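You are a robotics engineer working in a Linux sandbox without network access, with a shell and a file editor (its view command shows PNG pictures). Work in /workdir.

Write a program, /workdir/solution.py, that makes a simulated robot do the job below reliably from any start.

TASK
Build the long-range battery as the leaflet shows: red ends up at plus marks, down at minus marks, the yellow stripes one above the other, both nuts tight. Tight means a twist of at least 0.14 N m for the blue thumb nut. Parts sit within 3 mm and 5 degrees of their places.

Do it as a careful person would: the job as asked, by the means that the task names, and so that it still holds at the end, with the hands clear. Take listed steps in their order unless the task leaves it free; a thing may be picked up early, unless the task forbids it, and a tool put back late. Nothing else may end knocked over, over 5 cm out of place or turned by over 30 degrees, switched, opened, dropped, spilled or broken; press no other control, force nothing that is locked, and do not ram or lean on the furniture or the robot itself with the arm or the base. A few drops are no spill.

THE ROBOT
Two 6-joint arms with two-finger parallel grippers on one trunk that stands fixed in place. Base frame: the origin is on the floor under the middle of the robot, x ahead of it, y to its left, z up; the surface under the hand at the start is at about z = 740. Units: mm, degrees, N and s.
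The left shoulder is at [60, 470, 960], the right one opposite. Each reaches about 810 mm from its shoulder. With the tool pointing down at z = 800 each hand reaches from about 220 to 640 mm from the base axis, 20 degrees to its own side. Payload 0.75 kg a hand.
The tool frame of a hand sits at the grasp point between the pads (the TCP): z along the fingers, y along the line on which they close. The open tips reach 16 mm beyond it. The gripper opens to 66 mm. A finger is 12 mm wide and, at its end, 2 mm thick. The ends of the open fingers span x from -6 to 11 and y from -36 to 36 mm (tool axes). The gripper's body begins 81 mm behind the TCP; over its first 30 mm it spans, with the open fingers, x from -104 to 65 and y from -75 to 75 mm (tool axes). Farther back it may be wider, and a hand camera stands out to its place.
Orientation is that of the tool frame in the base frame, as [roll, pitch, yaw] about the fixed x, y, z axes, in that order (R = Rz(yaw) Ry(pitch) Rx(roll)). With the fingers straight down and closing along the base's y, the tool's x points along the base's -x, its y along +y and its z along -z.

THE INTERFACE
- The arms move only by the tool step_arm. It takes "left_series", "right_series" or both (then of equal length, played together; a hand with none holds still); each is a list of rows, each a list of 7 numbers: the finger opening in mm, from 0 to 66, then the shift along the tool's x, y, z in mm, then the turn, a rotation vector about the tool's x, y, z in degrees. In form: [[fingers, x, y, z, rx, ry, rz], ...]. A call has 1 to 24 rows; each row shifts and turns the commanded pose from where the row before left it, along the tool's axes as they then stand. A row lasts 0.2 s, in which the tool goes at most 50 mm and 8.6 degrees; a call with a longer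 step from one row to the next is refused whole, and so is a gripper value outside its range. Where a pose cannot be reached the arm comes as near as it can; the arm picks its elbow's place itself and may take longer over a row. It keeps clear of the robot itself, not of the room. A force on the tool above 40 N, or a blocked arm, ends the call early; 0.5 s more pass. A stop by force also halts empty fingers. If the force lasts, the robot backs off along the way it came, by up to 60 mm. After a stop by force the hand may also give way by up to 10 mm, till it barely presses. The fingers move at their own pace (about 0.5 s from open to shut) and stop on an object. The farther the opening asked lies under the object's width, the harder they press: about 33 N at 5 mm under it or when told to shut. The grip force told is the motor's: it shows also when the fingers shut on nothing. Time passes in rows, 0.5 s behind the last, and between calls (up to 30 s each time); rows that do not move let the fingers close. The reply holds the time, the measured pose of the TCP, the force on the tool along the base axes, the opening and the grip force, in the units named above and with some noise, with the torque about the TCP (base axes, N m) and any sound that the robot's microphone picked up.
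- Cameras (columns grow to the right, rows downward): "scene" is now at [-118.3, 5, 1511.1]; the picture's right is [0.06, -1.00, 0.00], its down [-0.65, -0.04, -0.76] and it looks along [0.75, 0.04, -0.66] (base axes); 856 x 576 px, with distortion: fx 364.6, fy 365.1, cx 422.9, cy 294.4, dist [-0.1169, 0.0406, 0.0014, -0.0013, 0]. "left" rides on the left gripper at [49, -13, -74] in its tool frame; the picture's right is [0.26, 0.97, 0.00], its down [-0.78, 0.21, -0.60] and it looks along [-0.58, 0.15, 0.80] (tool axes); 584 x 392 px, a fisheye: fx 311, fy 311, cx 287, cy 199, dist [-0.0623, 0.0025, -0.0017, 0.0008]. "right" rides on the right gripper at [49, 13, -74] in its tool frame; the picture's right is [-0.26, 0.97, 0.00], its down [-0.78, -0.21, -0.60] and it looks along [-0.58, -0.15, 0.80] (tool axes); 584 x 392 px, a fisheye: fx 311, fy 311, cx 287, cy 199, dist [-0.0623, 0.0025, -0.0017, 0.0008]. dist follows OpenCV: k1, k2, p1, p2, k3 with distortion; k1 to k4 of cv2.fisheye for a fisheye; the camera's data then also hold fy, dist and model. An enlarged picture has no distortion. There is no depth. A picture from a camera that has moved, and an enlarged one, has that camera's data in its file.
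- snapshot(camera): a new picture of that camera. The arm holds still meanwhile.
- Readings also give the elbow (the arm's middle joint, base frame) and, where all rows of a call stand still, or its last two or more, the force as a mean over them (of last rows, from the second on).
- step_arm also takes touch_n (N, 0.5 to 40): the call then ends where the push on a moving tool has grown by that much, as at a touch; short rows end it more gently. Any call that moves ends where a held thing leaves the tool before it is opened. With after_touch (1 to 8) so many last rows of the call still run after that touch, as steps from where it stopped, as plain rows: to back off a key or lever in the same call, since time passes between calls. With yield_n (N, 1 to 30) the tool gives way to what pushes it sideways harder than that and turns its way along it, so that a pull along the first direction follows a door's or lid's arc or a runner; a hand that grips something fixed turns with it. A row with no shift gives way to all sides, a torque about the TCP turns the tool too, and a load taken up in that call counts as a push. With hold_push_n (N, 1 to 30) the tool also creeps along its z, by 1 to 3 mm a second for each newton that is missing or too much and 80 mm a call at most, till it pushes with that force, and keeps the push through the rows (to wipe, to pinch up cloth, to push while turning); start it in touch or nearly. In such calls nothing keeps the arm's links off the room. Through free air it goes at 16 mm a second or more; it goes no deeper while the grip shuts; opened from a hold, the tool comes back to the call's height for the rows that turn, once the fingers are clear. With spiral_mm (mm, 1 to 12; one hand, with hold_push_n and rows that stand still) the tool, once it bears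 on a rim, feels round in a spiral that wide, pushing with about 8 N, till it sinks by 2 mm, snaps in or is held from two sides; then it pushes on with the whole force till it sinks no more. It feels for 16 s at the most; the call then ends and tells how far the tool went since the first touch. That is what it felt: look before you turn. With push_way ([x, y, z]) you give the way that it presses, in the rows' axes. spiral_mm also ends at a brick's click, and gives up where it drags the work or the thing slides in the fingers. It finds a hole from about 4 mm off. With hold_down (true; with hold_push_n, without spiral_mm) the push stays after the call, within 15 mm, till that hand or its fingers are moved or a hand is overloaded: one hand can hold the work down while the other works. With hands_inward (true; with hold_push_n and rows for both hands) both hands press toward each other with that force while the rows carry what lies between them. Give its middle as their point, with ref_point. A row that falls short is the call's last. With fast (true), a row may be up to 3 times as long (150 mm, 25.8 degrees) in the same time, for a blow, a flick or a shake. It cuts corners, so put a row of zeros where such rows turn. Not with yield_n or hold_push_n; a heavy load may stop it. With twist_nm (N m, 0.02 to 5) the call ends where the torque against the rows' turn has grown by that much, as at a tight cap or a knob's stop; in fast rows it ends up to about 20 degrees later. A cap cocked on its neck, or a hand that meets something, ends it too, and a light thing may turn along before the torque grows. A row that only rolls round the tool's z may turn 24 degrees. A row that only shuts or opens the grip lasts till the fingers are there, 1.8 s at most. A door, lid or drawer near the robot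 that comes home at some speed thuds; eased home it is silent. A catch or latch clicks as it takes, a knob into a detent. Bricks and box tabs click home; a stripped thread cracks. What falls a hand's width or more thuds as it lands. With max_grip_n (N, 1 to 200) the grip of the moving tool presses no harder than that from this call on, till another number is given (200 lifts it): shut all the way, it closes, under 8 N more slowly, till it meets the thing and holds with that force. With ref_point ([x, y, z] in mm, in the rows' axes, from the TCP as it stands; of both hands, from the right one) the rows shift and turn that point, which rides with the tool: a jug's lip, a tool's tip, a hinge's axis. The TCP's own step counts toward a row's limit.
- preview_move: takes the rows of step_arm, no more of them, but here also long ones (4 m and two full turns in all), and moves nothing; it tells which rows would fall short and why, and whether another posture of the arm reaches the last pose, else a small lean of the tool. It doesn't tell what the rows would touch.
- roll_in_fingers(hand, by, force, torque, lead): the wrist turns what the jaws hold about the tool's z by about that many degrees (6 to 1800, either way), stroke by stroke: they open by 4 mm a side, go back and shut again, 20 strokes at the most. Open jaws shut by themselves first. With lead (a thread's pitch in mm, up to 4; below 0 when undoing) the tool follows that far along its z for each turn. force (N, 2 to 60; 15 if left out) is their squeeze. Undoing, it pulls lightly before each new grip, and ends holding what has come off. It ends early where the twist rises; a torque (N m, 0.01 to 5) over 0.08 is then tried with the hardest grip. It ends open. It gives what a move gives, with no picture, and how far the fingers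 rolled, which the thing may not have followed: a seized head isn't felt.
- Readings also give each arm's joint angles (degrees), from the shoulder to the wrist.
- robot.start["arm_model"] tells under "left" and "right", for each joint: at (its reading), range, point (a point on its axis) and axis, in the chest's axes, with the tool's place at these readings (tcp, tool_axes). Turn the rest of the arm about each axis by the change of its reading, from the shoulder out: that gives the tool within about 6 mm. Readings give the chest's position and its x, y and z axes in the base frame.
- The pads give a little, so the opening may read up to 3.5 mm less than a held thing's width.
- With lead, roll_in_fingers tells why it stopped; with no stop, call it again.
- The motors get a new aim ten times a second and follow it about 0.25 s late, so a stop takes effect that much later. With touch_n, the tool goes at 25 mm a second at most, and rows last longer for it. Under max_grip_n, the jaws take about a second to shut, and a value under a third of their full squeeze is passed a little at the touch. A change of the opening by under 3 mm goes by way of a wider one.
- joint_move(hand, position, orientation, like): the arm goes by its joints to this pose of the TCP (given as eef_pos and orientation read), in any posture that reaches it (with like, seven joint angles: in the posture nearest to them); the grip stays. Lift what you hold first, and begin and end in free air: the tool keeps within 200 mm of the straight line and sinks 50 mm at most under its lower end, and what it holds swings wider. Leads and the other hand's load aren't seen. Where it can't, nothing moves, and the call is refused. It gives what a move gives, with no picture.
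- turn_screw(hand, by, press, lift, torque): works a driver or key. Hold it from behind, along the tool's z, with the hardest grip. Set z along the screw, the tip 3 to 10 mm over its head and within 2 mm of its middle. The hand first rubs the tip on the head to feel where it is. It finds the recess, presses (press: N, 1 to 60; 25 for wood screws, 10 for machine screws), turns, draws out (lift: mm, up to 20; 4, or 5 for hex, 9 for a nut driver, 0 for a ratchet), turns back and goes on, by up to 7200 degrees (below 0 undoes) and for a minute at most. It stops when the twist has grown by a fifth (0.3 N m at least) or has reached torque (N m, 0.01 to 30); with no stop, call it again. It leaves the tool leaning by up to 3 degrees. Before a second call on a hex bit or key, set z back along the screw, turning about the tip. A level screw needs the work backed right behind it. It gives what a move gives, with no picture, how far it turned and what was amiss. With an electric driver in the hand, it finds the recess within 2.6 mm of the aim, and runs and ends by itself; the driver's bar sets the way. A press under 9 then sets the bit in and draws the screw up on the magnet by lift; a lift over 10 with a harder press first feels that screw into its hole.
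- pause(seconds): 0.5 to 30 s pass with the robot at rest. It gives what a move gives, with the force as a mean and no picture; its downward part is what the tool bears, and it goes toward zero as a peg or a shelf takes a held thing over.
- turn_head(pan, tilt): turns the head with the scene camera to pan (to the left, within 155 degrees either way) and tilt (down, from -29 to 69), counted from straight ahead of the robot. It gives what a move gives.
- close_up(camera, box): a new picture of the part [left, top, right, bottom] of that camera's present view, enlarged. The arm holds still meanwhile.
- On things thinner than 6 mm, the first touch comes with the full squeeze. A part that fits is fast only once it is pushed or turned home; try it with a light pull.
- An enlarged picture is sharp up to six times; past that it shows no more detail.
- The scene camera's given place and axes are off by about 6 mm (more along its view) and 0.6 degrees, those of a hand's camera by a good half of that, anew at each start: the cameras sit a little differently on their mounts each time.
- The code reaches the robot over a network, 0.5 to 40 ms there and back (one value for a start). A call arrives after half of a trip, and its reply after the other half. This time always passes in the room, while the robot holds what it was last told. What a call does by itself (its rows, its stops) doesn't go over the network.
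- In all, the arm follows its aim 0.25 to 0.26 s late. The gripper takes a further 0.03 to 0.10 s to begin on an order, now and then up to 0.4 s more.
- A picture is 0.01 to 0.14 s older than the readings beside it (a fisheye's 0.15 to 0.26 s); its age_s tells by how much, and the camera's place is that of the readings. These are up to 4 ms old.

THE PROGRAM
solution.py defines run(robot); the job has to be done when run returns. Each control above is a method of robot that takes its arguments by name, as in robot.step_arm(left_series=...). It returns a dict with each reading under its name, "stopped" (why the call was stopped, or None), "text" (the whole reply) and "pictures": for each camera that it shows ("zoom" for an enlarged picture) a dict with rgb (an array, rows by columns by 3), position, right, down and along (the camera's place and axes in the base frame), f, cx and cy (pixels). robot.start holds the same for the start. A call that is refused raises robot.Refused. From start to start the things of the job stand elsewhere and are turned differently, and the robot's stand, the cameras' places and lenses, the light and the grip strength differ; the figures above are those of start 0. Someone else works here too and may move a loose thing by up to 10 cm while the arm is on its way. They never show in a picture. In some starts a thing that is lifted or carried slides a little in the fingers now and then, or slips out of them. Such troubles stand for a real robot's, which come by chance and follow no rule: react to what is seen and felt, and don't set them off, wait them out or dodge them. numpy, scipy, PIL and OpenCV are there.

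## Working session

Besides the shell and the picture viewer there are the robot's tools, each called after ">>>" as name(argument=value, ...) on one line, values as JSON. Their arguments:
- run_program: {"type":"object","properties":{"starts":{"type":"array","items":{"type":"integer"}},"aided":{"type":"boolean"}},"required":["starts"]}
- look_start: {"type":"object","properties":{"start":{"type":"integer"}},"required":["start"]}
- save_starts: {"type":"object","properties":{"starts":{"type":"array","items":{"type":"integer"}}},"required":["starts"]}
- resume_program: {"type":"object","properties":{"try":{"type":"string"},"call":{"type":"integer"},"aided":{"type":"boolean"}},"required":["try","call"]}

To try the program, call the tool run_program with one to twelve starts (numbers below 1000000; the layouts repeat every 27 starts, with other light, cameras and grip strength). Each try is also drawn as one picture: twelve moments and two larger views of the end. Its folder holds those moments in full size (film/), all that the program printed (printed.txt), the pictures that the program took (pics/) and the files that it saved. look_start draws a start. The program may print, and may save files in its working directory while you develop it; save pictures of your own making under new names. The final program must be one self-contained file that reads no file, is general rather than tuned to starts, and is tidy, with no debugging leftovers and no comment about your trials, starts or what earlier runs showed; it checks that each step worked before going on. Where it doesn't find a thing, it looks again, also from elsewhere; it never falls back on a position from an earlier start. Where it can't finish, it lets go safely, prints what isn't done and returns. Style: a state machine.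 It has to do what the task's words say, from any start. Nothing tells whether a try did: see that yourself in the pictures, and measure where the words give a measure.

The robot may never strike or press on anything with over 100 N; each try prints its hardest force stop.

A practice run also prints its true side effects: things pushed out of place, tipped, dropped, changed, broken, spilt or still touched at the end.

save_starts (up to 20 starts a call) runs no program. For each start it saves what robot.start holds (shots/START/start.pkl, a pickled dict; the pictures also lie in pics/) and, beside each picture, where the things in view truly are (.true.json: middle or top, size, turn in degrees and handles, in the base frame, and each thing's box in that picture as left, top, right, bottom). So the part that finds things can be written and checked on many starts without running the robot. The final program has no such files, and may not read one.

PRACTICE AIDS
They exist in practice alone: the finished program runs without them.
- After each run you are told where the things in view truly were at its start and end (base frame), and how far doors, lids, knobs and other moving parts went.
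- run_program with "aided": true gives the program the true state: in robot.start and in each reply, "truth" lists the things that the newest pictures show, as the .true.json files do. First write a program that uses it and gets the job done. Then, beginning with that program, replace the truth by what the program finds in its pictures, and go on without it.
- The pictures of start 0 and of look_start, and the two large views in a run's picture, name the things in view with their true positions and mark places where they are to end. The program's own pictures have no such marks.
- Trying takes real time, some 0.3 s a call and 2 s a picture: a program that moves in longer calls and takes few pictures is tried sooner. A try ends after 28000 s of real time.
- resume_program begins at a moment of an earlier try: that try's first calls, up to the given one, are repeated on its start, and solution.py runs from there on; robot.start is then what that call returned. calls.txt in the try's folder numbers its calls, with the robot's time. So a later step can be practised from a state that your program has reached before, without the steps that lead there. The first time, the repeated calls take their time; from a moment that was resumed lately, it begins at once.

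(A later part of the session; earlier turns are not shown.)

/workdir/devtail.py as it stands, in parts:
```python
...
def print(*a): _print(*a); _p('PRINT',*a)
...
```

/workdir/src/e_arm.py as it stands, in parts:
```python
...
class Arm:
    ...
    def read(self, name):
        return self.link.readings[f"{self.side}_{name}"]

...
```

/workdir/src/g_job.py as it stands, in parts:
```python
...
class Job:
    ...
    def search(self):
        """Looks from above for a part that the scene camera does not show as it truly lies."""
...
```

>>> run_program(starts=[4,8,11,21,22,0], aided=true)

```text
start 4: the program ran to its end; ended at 1480 s after 1162 calls; force stops 0; side effects: none; picture: runs/051_start4/film.png
truly, at the start (base frame, mm): cell holder middle [580.0, 89.0, 784.0], turned -74.0 degrees; teal cell middle [377.0, -204.0, 775.0], turned 84.0 degrees; teal cell middle [432.0, -103.0, 780.0], turned -115.0 degrees; teal cell middle [471.0, 124.0, 775.0], turned -74.0 degrees; teal cell middle [468.0, -27.0, 780.0], turned -115.0 degrees; teal cell middle [452.0, 546.0, 775.0], turned -166.0 degrees; teal cell middle [349.0, 163.0, 780.0], turned -121.0 degrees; contact lid middle [568.0, 357.0, 751.0], turned -129.0 degrees; blue thumb nut middle [619.0, -108.0, 747.0], turned 96.0 degrees; blue thumb nut middle [357.0, -285.0, 747.0], turned 106.0 degrees; cell rack middle [450.0, -65.0, 750.0], turned -115.0 degrees; cell rack middle [371.0, 199.0, 750.0], turned -121.0 degrees
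truly, at the end (base frame, mm): cell holder middle [331.0, -57.0, 784.0], turned -165.0 degrees; teal cell middle [313.0, -84.0, 779.0], turned 39.0 degrees; teal cell middle [337.0, -78.0, 779.0], turned -134.0 degrees; teal cell middle [361.0, -71.0, 779.0], turned -164.0 degrees; teal cell middle [326.0, -35.0, 779.0], turned 89.0 degrees; teal cell middle [302.0, -42.0, 779.0], turned 120.0 degrees; contact lid middle [332.0, -57.0, 825.0], turned -165.0 degrees; blue thumb nut middle [381.0, -53.0, 827.0], turned 169.0 degrees; blue thumb nut middle [286.0, -78.0, 827.0], turned -122.0 degrees; flight stack plate middle [403.0, -698.0, 751.0], turned -87.0 degrees; cell rack middle [370.0, 199.0, 750.0], turned -121.0 degrees; blue motor arm middle [405.0, -781.0, 760.0], turned 4.0 degrees; red motor arm middle [400.0, -853.0, 760.0], turned 2.0 degrees
red-up cell built in
red-up cell built in
red-up cell built in
red-down cell built in
red-down cell built in
red-down cell built in
lid built in
nut built in
nut run down by 2049 degrees
nut built in
nut run down by 2049 degrees
nut tightened with up to 0.16 N m
nut tightened with up to 0.16 N m
the battery is built

start 8: the program ran to its end; ended at 1457 s after 1118 calls; force stops 0; side effects: none; picture: runs/051_start8/film.png
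truly, at the start (base frame, mm): cell holder middle [616.0, 139.0, 784.0], turned 130.0 degrees; teal cell middle [539.0, -209.0, 775.0], turned -26.0 degrees; teal cell middle [424.0, -90.0, 780.0], turned -72.0 degrees; teal cell middle [556.0, 4.0, 775.0], turned 98.0 degrees; teal cell middle [397.0, -11.0, 780.0], turned -72.0 degrees; teal cell middle [270.0, 340.0, 775.0], turned 42.0 degrees; teal cell middle [447.0, 138.0, 780.0], turned -106.0 degrees; contact lid middle [331.0, 495.0, 751.0], turned 175.0 degrees; blue thumb nut middle [676.0, -189.0, 747.0], turned -64.0 degrees; blue thumb nut middle [451.0, -336.0, 747.0], turned 22.0 degrees; cell rack middle [458.0, 178.0, 750.0], turned -106.0 degrees; cell rack middle [411.0, -51.0, 750.0], turned -72.0 degrees
truly, at the end (base frame, mm): cell holder middle [307.0, -67.0, 784.0], turned 27.0 degrees; teal cell middle [275.0, -59.0, 779.0], turned -13.0 degrees; teal cell middle [295.0, -98.0, 779.0], turned -95.0 degrees; teal cell middle [317.0, -86.0, 779.0], turned -53.0 degrees; teal cell middle [297.0, -48.0, 779.0], turned -112.0 degrees; teal cell middle [319.0, -36.0, 779.0], turned -95.0 degrees; teal cell middle [339.0, -76.0, 779.0], turned 149.0 degrees; contact lid middle [308.0, -67.0, 825.0], turned 27.0 degrees; blue thumb nut middle [347.0, -37.0, 826.0], turned -102.0 degrees; blue thumb nut middle [260.0, -82.0, 827.0], turned -59.0 degrees; flight stack plate middle [403.0, -698.0, 751.0], turned -87.0 degrees; blue motor arm middle [405.0, -781.0, 760.0], turned 4.0 degrees; cell rack middle [458.0, 178.0, 750.0], turned -106.0 degrees; red motor arm middle [400.0, -853.0, 760.0], turned 2.0 degrees
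red-up cell built in
red-up cell built in
red-up cell built in
red-down cell built in
red-down cell built in
red-down cell built in
lid built in
nut built in
nut run down by 2049 degrees
nut built in
nut run down by 2049 degrees
tighten: the holder is not where it was
nut tightened with up to 0.19 N m
nut tightened with up to 0.16 N m
the battery is built

start 11: the program ran to its end; ended at 1389 s after 1067 calls; force stops 0; side effects: none; picture: runs/051_start11/film.png
truly, at the start (base frame, mm): cell holder middle [367.0, -177.0, 784.0], turned 64.0 degrees; teal cell middle [381.0, -293.0, 775.0], turned 87.0 degrees; teal cell middle [516.0, -40.0, 780.0], turned -82.0 degrees; teal cell middle [537.0, 252.0, 775.0], turned -132.0 degrees; teal cell middle [504.0, 44.0, 780.0], turned -82.0 degrees; teal cell middle [462.0, 173.0, 775.0], turned -30.0 degrees; teal cell middle [343.0, 93.0, 780.0], turned -100.0 degrees; contact lid middle [572.0, 426.0, 751.0], turned -148.0 degrees; blue thumb nut middle [488.0, -231.0, 747.0], turned -23.0 degrees; blue thumb nut middle [560.0, -278.0, 747.0], turned -14.0 degrees; cell rack middle [350.0, 134.0, 750.0], turned -100.0 degrees; cell rack middle [510.0, 2.0, 750.0], turned -82.0 degrees; leaflet middle [771.0, 92.0, 873.0], turned -89.0 degrees
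truly, at the end (base frame, mm): cell holder middle [344.0, -55.0, 784.0], turned 109.0 degrees; teal cell middle [331.0, -86.0, 779.0], turned 17.0 degrees; teal cell middle [323.0, -62.0, 779.0], turned 169.0 degrees; teal cell middle [365.0, -48.0, 779.0], turned 122.0 degrees; teal cell middle [373.0, -72.0, 779.0], turned -116.0 degrees; teal cell middle [315.0, -38.0, 779.0], turned -101.0 degrees; teal cell middle [357.0, -24.0, 779.0], turned -116.0 degrees; contact lid middle [344.0, -55.0, 825.0], turned 109.0 degrees; blue thumb nut middle [319.0, -12.0, 827.0], turned 166.0 degrees; blue thumb nut middle [351.0, -104.0, 827.0], turned 27.0 degrees; flight stack plate middle [403.0, -698.0, 751.0], turned -87.0 degrees; blue motor arm middle [405.0, -781.0, 760.0], turned 4.0 degrees; cell rack middle [350.0, 134.0, 750.0], turned -100.0 degrees; red motor arm middle [400.0, -853.0, 760.0], turned 2.0 degrees
red-up cell built in
red-up cell built in
red-up cell built in
red-down cell built in
red-down cell built in
red-down cell built in
lid built in
nut built in
nut run down by 2049 degrees
nut built in
nut run down by 2049 degrees
nut tightened with up to 0.18 N m
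nut tightened with up to 0.18 N m
the battery is built

start 21: the program ran to its end; ended at 1310 s after 961 calls; force stops 0; side effects: none; picture: runs/051_start21/film.png
truly, at the start (base frame, mm): cell holder middle [575.0, 104.0, 784.0], turned -72.0 degrees; teal cell middle [400.0, -202.0, 775.0], turned -56.0 degrees; teal cell middle [390.0, -17.0, 780.0], turned -119.0 degrees; teal cell middle [498.0, -12.0, 775.0], turned -30.0 degrees; teal cell middle [431.0, 57.0, 780.0], turned -119.0 degrees; teal cell middle [545.0, 236.0, 775.0], turned 131.0 degrees; teal cell middle [364.0, 229.0, 780.0], turned -98.0 degrees; contact lid middle [515.0, 367.0, 751.0], turned 103.0 degrees; blue thumb nut middle [361.0, -291.0, 747.0], turned -92.0 degrees; blue thumb nut middle [313.0, -226.0, 747.0], turned -84.0 degrees; cell rack middle [411.0, 20.0, 750.0], turned -119.0 degrees; cell rack middle [370.0, 270.0, 750.0], turned -98.0 degrees
truly, at the end (base frame, mm): cell holder middle [295.0, -73.0, 784.0], turned -173.0 degrees; teal cell middle [273.0, -98.0, 779.0], turned -108.0 degrees; teal cell middle [267.0, -54.0, 779.0], turned 155.0 degrees; teal cell middle [322.0, -92.0, 779.0], turned -82.0 degrees; teal cell middle [297.0, -95.0, 779.0], turned 127.0 degrees; teal cell middle [292.0, -51.0, 779.0], turned 3.0 degrees; teal cell middle [317.0, -48.0, 779.0], turned 128.0 degrees; contact lid middle [295.0, -73.0, 825.0], turned -173.0 degrees; blue thumb nut middle [247.0, -88.0, 827.0], turned 74.0 degrees; blue thumb nut middle [345.0, -76.0, 827.0], turned 116.0 degrees; flight stack plate middle [403.0, -698.0, 751.0], turned -87.0 degrees; cell rack middle [369.0, 271.0, 750.0], turned -98.0 degrees; blue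 motor arm middle [405.0, -781.0, 760.0], turned 4.0 degrees; red motor arm middle [400.0, -853.0, 760.0], turned 2.0 degrees
set_down: something lies under the holder
red-up cell built in
red-up cell built in
red-up cell built in
red-down cell built in
red-down cell built in
red-down cell built in
lid built in
fetch: the nut is not where it was
nut built in
nut run down by 2048 degrees
nut built in
nut run down by 2049 degrees
nut tightened with up to 0.25 N m
nut tightened with up to 0.14 N m
the battery is built

start 22: the program ran to its end; ended at 1533 s after 925 calls; force stops 1, the hardest at 40 N; side effects: lr nut1 is still touched; lr lid is still touched; picture: runs/051_start22/film.png
truly, at the start (base frame, mm): cell holder middle [540.0, 51.0, 784.0], turned 160.0 degrees; teal cell middle [584.0, -39.0, 775.0], turned -119.0 degrees; teal cell middle [458.0, -144.0, 780.0], turned -82.0 degrees; teal cell middle [498.0, 268.0, 775.0], turned -114.0 degrees; teal cell middle [447.0, -61.0, 780.0], turned -82.0 degrees; teal cell middle [604.0, 181.0, 775.0], turned -43.0 degrees; teal cell middle [361.0, 195.0, 780.0], turned -94.0 degrees; contact lid middle [477.0, 454.0, 751.0], turned -58.0 degrees; blue thumb nut middle [629.0, -318.0, 747.0], turned 94.0 degrees; blue thumb nut middle [558.0, -312.0, 747.0], turned 110.0 degrees; cell rack middle [363.0, 237.0, 750.0], turned -94.0 degrees; cell rack middle [452.0, -103.0, 750.0], turned -82.0 degrees; leaflet middle [807.0, 154.0, 873.0], turned -87.0 degrees
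truly, at the end (base frame, mm): cell holder middle [352.0, -239.0, 802.0], turned -151.0 degrees; teal cell middle [364.0, -258.0, 798.0], turned -42.0 degrees; teal cell middle [372.0, -255.0, 824.0], turned -36.0 degrees; teal cell middle [327.0, -228.0, 778.0], turned 140.0 degrees; teal cell middle [357.0, -261.0, 774.0], turned -30.0 degrees; teal cell middle [342.0, -222.0, 826.0], turned 9.0 degrees; teal cell middle [334.0, -225.0, 802.0], turned 117.0 degrees; contact lid middle [414.0, -232.0, 811.0], turned -50.0 degrees; blue thumb nut middle [390.0, -195.0, 833.0], turned 123.0 degrees; cell rack middle [452.0, -104.0, 750.0], turned -82.0 degrees; cell rack middle [363.0, 238.0, 750.0], turned -94.0 degrees; notebook middle [798.0, -360.0, 746.0], turned -82.0 degrees
red-up cell built in
red-up cell built in
red-up cell built in
red-down cell built in
red-down cell built in
red-down cell built in
lid built in
nut built in
nut run down by 2049 degrees
fetch: the nut is not where it was
insert: the holder is not where it was
survey: the holder is not to be seen
survey: the holder is not to be seen
survey: the holder is not to be seen
survey: the holder is not to be seen
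survey: the holder is not to be seen
survey: the holder is not to be seen
survey: the holder is not to be seen
survey: the holder is not to be seen
survey: the holder is not to be seen
survey: the holder is not to be seen
not done: building a nut in, tightening the nuts
give_up: stopped in row 12 (right hand): the force on the tool passed its limit at 40 N (the readings are from after the stop); the commanded pose is now the measured one

start 0: the program ran to its end; ended at 1288 s after 935 calls; force stops 0; side effects: none; picture: runs/051_start0/film.png
truly, at the start (base frame, mm): cell holder middle [559.0, 0.0, 784.0], turned -148.0 degrees; teal cell middle [456.0, 40.0, 775.0], turned -110.0 degrees; teal cell middle [320.0, -43.0, 780.0], turned -125.0 degrees; teal cell middle [594.0, 200.0, 775.0], turned 113.0 degrees; teal cell middle [369.0, 26.0, 780.0], turned -125.0 degrees; teal cell middle [576.0, 271.0, 775.0], turned -139.0 degrees; teal cell middle [400.0, 206.0, 780.0], turned -61.0 degrees; contact lid middle [563.0, 441.0, 751.0], turned 102.0 degrees; blue thumb nut middle [459.0, -111.0, 747.0], turned 9.0 degrees; blue thumb nut middle [404.0, -144.0, 747.0], turned 75.0 degrees; cell rack middle [379.0, 243.0, 750.0], turned -61.0 degrees; cell rack middle [344.0, -9.0, 750.0], turned -125.0 degrees
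truly, at the end (base frame, mm): cell holder middle [316.0, -180.0, 784.0], turned -119.0 degrees; teal cell middle [323.0, -212.0, 779.0], turned 78.0 degrees; teal cell middle [284.0, -191.0, 779.0], turned -110.0 degrees; teal cell middle [297.0, -169.0, 779.0], turned -18.0 degrees; teal cell middle [335.0, -191.0, 779.0], turned -109.0 degrees; teal cell middle [347.0, -169.0, 779.0], turned 103.0 degrees; teal cell middle [309.0, -148.0, 779.0], turned 103.0 degrees; contact lid middle [316.0, -180.0, 825.0], turned -118.0 degrees; blue thumb nut middle [300.0, -227.0, 827.0], turned -125.0 degrees; blue thumb nut middle [347.0, -141.0, 827.0], turned 104.0 degrees; flight stack plate middle [403.0, -698.0, 751.0], turned -87.0 degrees; cell rack middle [378.0, 245.0, 750.0], turned -62.0 degrees; blue motor arm middle [405.0, -781.0, 760.0], turned 4.0 degrees; red motor arm middle [400.0, -853.0, 760.0], turned 2.0 degrees
carry: stopped in row 2 (right hand): the held thing left the tool; the commanded pose is now the measured one
red-up cell built in
red-up cell built in
red-up cell built in
red-down cell built in
red-down cell built in
insert: the red-down cell does not go in
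red-down cell built in
carry: stopped in row 6 (right hand): the held thing left the tool; the commanded pose is now the measured one
lid built in
nut built in
nut run down by 2049 degrees
nut built in
nut run down by 2049 degrees
nut tightened with up to 0.23 N m
nut tightened with up to 0.27 N m
the battery is built
```

```bash
cd /workdir; cat > t34.py <<'E'
import sys,re
for run in sys.argv[1:]:
    L=open(f'runs/{run}/dev.txt',errors='ignore').read().split('\n'); print('=====',run)
    i=[k for k,l in enumerate(L) if 'STATE steady' in l]
    if not i: continue
    out=''; held=False
    for l in L[i[0]:]:
        w=l.split()
        if len(w)<3: continue
        if w[2]=='twist': out+=w[3]+' '
        elif w[2]=='held': held=True
        elif w[2]=='miss': held=False; st=re.search(r'st (\S+)',l).group(1)
        elif w[2]=='TRUTH': out+=(f'({w[3]},{w[4][:-2]}) ' if held else f'[{w[3]},{w[4][:-2]}] '); last=l
        elif w[2]=='grip': out+=f'st{st[:-2]}\n   '
        elif w[2] in('PRINT','!!') or w[2]=='STATE' and w[3] in('steady','reach_nut','tighten'): out+='\n'+l[:110]+'\n   '
    print(re.sub(r'\n\s*\n','\n',out))
E
python3 t34.py 051_start4 051_start8 | cut -c1-200
```

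```text
===== 051_start4

#593 t880 STATE steady left
#601 t894 STATE reach_nut left
#606 t902 STATE tighten left
   0.07 0.07 0.04 0.07 0.09 0.04 0.03 0.07 [165,-122] st-6
   0.1 (120,-122) 0.11 (76,-123) [76,-123] st-4
   0.18 (33,-123) 0.17 (3,-124) [3,-124] [3,-124] st-2
   0.2 (-5,-124) [-5,-124] st-2
   0.17 (-9,-124) 0.18 (-9,-126) [-9,-126] st0
   0.18 (-13,-127) 0.2 (-13,-128) [-12,-128] [-12,-128] st2
   0.16 (-14,-131) [-14,-131] st6
   0.17 (-16,-133) 0.18 (-17,-135) [-17,-135] st-122
   0.18 (-19,-133) 0.18 (-20,-134) [-19,-134] [-19,-134] [-19,-134] [-19,-134] st-122
   0.16 (-20,-135) [-20,-135] [-20,-135] st-120
   0.15 (-22,-134) 0.12 (-21,-135) [-21,-135] st-122
   0.21 (-22,-135) 0.15 (-24,-134) [-23,-134] st-122
   0.22 (-24,-134) 0.13 (-24,-134) [-24,-134] [-24,-134] [-24,-134] [-24,-134] [-24,-134] st-122
   0.18 (-25,-134) [-25,-134] [-25,-134] [-25,-134] st-122
   0.21 (-26,-134) 0.16 (-26,-134) [-26,-134] st-122
   0.21 (-27,-134) 
#839 t1132 PRINT nut tightened with up to 0.16 N m
#851 t1153 STATE steady left
#851 t1153 STATE reach_nut right
#857 t1167 STATE tighten right
   0.06 0.08 0.02 0.12 0.09 0.15 0.1 0.17 [176,-133] [176,-133] [176,-133] st-80
   0.15 (134,-135) 0.2 (93,-137) [93,-137] [93,-137] st-76
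   0.21 (86,-138) 0.21 (78,-138) [78,-138] st-74
   0.16 (75,-152) 0.12 (71,-152) [71,-152] st-160
   0.12 0.2 (66,-164) [66,-164] [66,-164] [66,-164] st-160
   0.26 (64,-164) 0.2 (62,-165) [62,-165] st-160
   0.2 (60,-164) 0.18 (60,-164) [59,-163] st-160
   0.15 (59,-163) 0.19 (58,-162) [58,-162] st-160
   0.18 (58,-163) 0.2 (56,-162) [56,-162] st-160
   0.21 (55,-162) 0.19 (55,-162) [55,-162] st-160
   0.17 (54,-162) 0.16 (54,-167) [54,-167] [54,-167] st-160
   0.15 (53,-166) 0.12 (52,-169) [52,-169] [52,-169] [52,-169] st-160
   0.19 (52,-169) [52,-169] st-160
   0.17 (51,-169) 0.17 (50,-169) [50,-167] [50,-167] st-160
   0.21 (50,-167) 0.15 (49,-169) [49,-169] st-160
   0.2 (48,-168) 0.2 (47,-166) [47,-166] st-160
   0.17 (47,-165) 0.19 (47,-168) [47,-168] st-160
   0.17 (46,-167) 0.2 (46,-167) [45,-166] st-160
   0.19 (46,-166) 0.19 (45,-165) [45,-165] [45,-165] st-160
   0.21 (45,-165) 0.17 (44,-166) [45,-166] st-160
   0.18 (43,-165) 
#1147 t1452 PRINT nut tightened with up to 0.16 N m
#1162 t1480 PRINT the battery is built
   
===== 051_start8

#607 t892 STATE steady right
#616 t910 STATE reach_nut left
#621 t919 STATE tighten left
   0.08 0.04 0.03 0.06 0.05 0.04 0.03 0.02 [-90,87] [-90,87] st-64
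   0.04 0.14 (-177,85) [-177,85] [-177,85] [-177,85] st-62
   0.14 (140,84) 0.17 (99,83) [99,83] st-60
   0.18 (81,81) 
#684 t978 PRINT tighten: the holder is not where it was
#695 t1001 STATE steady left
#704 t1019 STATE reach_nut left
#709 t1028 STATE tighten left
   0.09 0.07 0.05 0.07 0.09 0.07 0.01 0.06 [81,81] st-58
   0.2 (70,79) 0.19 (66,79) [66,79] st-56
   0.13 (65,78) 0.15 (63,78) [63,78] [63,78] st-54
   0.18 (62,78) 0.2 (61,77) [61,77] st-54
   0.15 (61,76) 0.15 (60,76) [60,76] st-52
   0.17 (60,75) 0.23 (50,74) [50,74] st-52
   0.13 (27,74) 0.24 (0,73) [0,73] [0,73] [0,73] st-50
   0.15 (-45,73) 0.15 (-74,73) [-74,73] st-50
   0.14 (-74,73) 0.19 (-87,72) [-87,72] st-48
   0.25 (-96,72) 0.17 (-131,72) [-131,72] st-48
   0.2 (-132,72) 0.21 (-131,71) 
#852 t1168 PRINT nut tightened with up to 0.19 N m
#864 t1192 STATE steady left
#864 t1192 STATE reach_nut right
#870 t1205 STATE tighten right
   0.14 0.09 0.11 0.13 0.19 0.14 0.17 0.18 [-81,71] [-81,71] [-81,71] [-81,71] st-84
   0.2 (-83,67) 0.11 [-83,64] [-83,64] [-83,64] [-83,64] [-83,64] st-78
   0.18 0.15 [-83,59] [-83,59] [-83,59] [-83,59] [-83,59] st-74
   0.18 0.16 [-83,56] [-83,56] st-160
   0.22 (-84,57) 0.14 [-83,53] [-83,53] [-83,53] st-160
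   0.17 0.19 [-84,47] [-84,47] st-160
   0.13 [-83,47] st-160
   0.16 0.12 [-83,43] [-83,43] [-83,43] [-83,43] st-160
   0.22 0.26 (-85,32) [-84,32] st-160
   0.3 (-85,32) 0.21 (-85,30) [-84,30] st-160
   0.25 (-85,30) 0.24 (-85,30) [-85,30] st-160
   0.23 (-85,30) 0.18 (-85,30) [-85,30] st-160
   0.22 (-85,30) 0.16 (-85,30) [-85,30] st-160
   0.15 0.16 [-86,30] st-160
   0.23 0.2 (-86,27) 
#1103 t1431 PRINT nut tightened with up to 0.16 N m
#1118 t1457 PRINT the battery is built
   
```

View /workdir/runs/051_start22/film.png

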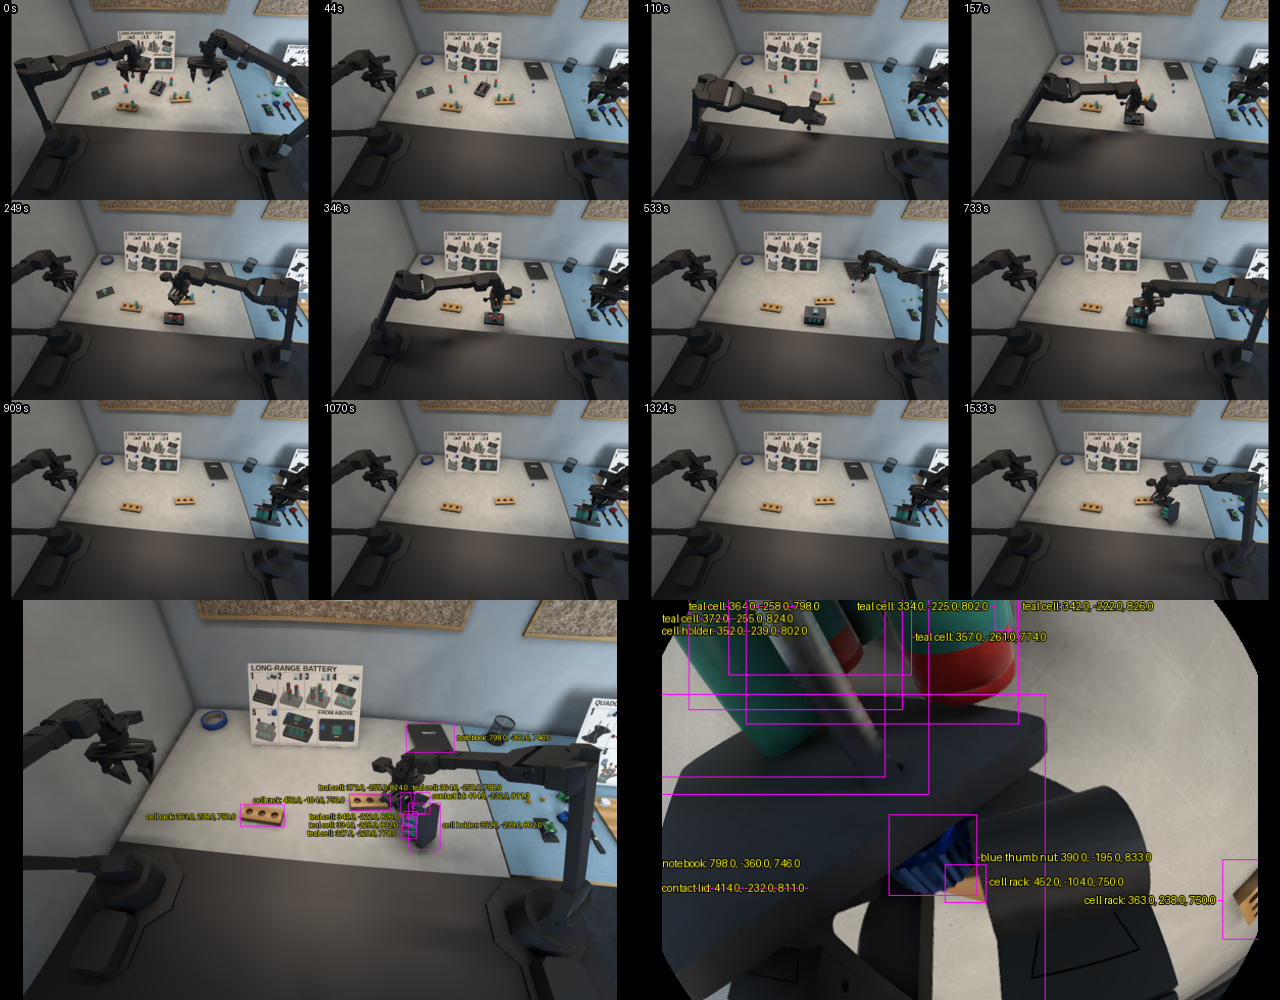

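```bash
cd /workdir; grep -an "insert: the holder" runs/051_start22/dev.txt; n=$(grep -an "insert: the holder" runs/051_start22/dev.txt | cut -d: -f1); sed -n "$((n-26)),$((n+4))p" runs/051_start22/dev.txt | cut -c1-190; python3 t34.py 051_start11 051_start21 051_start0 | cut -c1-200
```

```text
287:#524 t742 PRINT insert: the holder is not where it was
#485 t688   spin True -35 Mz 0.04 g 17.8 trim [0.25, -0.51, 0.48] yaw 83.9
#485 t688 PRINT nut run down by 2049 degrees
#487 t691 STATE survey right
#492 t696   holder [323.  -48.1] 83 [('rack', 387, 239), ('rack', 479, -107), ('nut', 660, -325)]
#492 t696 STATE choose right
#492 t696   move nut right c19 [ 660.4 -324.5  740. ] [ 17.  60.  66. -18.  29.  31.] -> [ 550. -350.  740.] [ 24.  68.  50. -22.  84. 136.] None
#492 t696 STATE fetch right
#496 t704  see sight q0.51 n104 s30 [ 655.4 -323.1  731.4] d [-5.   1.4 -8.6] [-0.2 -0.1  0. ]
#496 t704 PRINT fetch: the nut is not where it was
#496 t704 STATE recover right
#497 t706 STATE survey right
#502 t712   holder [323.  -48.1] 83 [('rack', 387, 239), ('rack', 479, -107), ('nut', 660, -325)]
#502 t712 STATE choose right
#502 t712 STATE search right
#506 t719  see find_on_top q0.89 n43 s40 [309.1 -95.6 820.2] d [-6.6 12.2 -0.9] [ 0.7  0.9 -0.2]
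#506 t719   holder [323.  -48.1] 83 [('rack', 387, 239), ('rack', 479, -107), ('nut', 660, -325), ('nut', 309, -96)]
#506 t719 STATE choose right
#506 t719   move nut right c37 [309.1 -95.6 820.2] [58. 39. 83.  0. 61. 50.] -> [319.8   1.6 821.1] [ 63.  55.  55.   0.  73. -95.] [49.  9.]
#506 t719 STATE fetch right
#511 t725  see sight q0.87 n27 s30 [308.5 -95.2 819.7] d [-0.5  0.3 -0.5] [ 0. -0. -0.]
#514 t728  see sight q0.91 n42 s12 [308.7 -95.5 820.1] d [ 0.2 -0.2  0.4] [ 0.1 -0.   0. ]
#516 t731   grip 17.8 at [310.1 -94.9 836.8]
#517 t733 STATE carry right
#522 t741  see sight_load q0.48 n139 s6 [321.2   0.3 875.3] d [-2.9  0.1 -0.8] [-0.1 -8.3  0. ]
#522 t741 STATE insert right
#524 t742  see sight_holder q0.06 n490 s25 [334.7 -39.2 739.4] d [11.7  8.9 -0.6] [ 0.2 -0.1 -6.5]
#524 t742 PRINT insert: the holder is not where it was
#524 t742 STATE recover right
#525 t744 STATE survey right
#567 t830 PRINT survey: the holder is not to be seen
#567 t830 STATE recover right
===== 051_start11

#571 t848 STATE steady right
#579 t862 STATE reach_nut right
#586 t878 STATE tighten right
   0.05 0.08 0.09 0.02 0.1 0.06 0.07 0.04 [151,158] [151,158] st-160
   0.07 0.04 [62,156] [62,156] [62,156] st-160
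   0.1 0.13 [-23,152] [-23,152] [-23,152] [-23,152] st-160
   0.12 (-51,151) 0.19 (-65,151) [-65,151] st-160
   0.15 (-68,150) [-68,150] st-160
   0.12 (-70,149) 0.12 (-71,147) [-71,147] st60
   0.23 (-72,147) 0.21 (-73,147) [-73,147] st60
   0.17 (-74,147) 0.17 (-75,147) [-75,147] st60
   0.18 (-76,147) 0.15 (-76,147) [-76,147] [-76,147] [-76,147] [-76,147] [-76,147] st60
   0.19 (-77,147) 0.2 (-77,146) [-77,146] st60
   0.21 (-78,146) 0.24 (-79,147) [-79,147] st58
   0.22 (-80,147) 0.2 (-80,147) [-80,147] st58
   0.23 (-80,147) 0.18 (-81,147) [-82,148] st58
   0.22 (-82,148) 0.19 (-82,148) [-82,148] [-82,148] [-82,148] [-82,148] st-160
   0.24 (-83,147) 
#813 t1105 PRINT nut tightened with up to 0.18 N m
#825 t1129 STATE steady right
#833 t1143 STATE reach_nut left
#839 t1154 STATE tighten left
   0.06 0.05 0.04 0.08 0.11 0.07 0.09 0.07 [111,147] [111,147] st-128
   0.23 (90,145) 0.2 (83,142) [83,142] [83,142] st-122
   0.19 (77,138) [77,138] st-118
   0.21 (71,133) [71,133] [71,133] [71,133] st60
   0.17 (69,131) [69,131] [69,131] [69,131] [69,131] [69,131] [69,131] st60
   0.25 (68,127) [68,127] [68,127] [68,127] st60
   0.23 (66,122) [67,121] [67,121] [67,121] [67,121] st-160
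   0.25 (63,122) 0.21 (63,121) [63,121] [63,121] st-160
   0.23 (62,121) [62,121] st-160
   0.23 (61,121) 0.23 (60,119) [60,119] st-160
   0.24 (59,119) 0.18 (59,118) [59,118] st-160
   0.2 (58,118) [58,118] st-160
   0.21 (58,115) 0.21 (57,109) 
#1049 t1356 PRINT nut tightened with up to 0.18 N m
#1067 t1389 PRINT the battery is built
   
===== 051_start21

#673 t989 STATE steady right
#682 t1007 STATE reach_nut left
#687 t1016 STATE tighten left
   0.04 0.1 0.06 0.1 0.06 0.08 0.07 0.06 [-136,-91] st-48
   0.07 0.11 [137,-92] [137,-92] [137,-92] st-48
   0.12 0.15 (47,-94) [47,-94] st-44
   0.18 (4,-96) 0.16 (-22,-104) [-22,-104] st-160
   0.32 (-34,-104) [-34,-104] [-34,-104] [-34,-104] st-160
   0.24 (-38,-104) 0.17 (-65,-104) [-65,-104] st-160
   0.17 (-65,-103) [-65,-103] [-65,-103] st-160
   0.16 (-66,-102) 0.22 (-69,-116) [-69,-116] st-152
   0.25 (-69,-116) [-69,-116] st-152
   0.24 (-70,-115) [-70,-115] [-70,-115] [-70,-115] [-70,-115] [-70,-115] st-154
   0.27 (-71,-115) [-71,-115] [-71,-115] st-152
   0.27 (-70,-116) [-70,-116] st-152
   0.29 (-71,-116) 
#864 t1186 PRINT nut tightened with up to 0.25 N m
#876 t1211 STATE steady left
#876 t1211 STATE reach_nut right
#882 t1225 STATE tighten right
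   0.13 0.11 0.04 0.06 0.15 0.15 0.18 0.15 [-80,-116] [-80,-116] st-96
   0.26 (-90,-122) 0.23 (-103,-122) [-102,-122] [-102,-122] [-102,-122] [-102,-122] st-90
   0.24 (-106,-131) 0.22 (-107,-152) [-107,-152] st-160
   0.15 (-111,-152) 0.2 (-113,-173) 
#946 t1284 PRINT nut tightened with up to 0.14 N m
#961 t1310 PRINT the battery is built
   
===== 051_start0

#788 t1128 STATE steady right
#788 t1128 STATE reach_nut right
#793 t1138 STATE tighten right
   0.08 0.12 0.11 0.1 0.07 0.05 0.03 0.09 [130,-94] [130,-94] st60
   0.11 0.12 0.09 0.13 0.14 0.15 (35,-94) [35,-94] [35,-94] st60
   0.14 (20,-94) 0.12 (5,-95) 0.12 (-11,-95) 0.11 0.16 (-43,-96) 0.18 (-58,-97) [-58,-97] [-58,-97] st60
   0.16 (-73,-97) 0.18 (-89,-97) 0.23 (-104,-98) 0.24 (-116,-101) 0.31 (-130,-101) 0.31 (-138,-101) 
#876 t1212 PRINT nut tightened with up to 0.23 N m
#884 t1224 STATE steady right
#884 t1224 STATE reach_nut right
#890 t1240 STATE tighten right
   0.05 0.05 0.07 0.06 0.03 0.06 0.04 0.07 [22,-101] [22,-101] st-128
   0.32 (8,-102) 0.19 (0,-103) 0.26 (-2,-109) 0.32 (-6,-119) 
#921 t1265 PRINT nut tightened with up to 0.27 N m
#935 t1288 PRINT the battery is built
   
```

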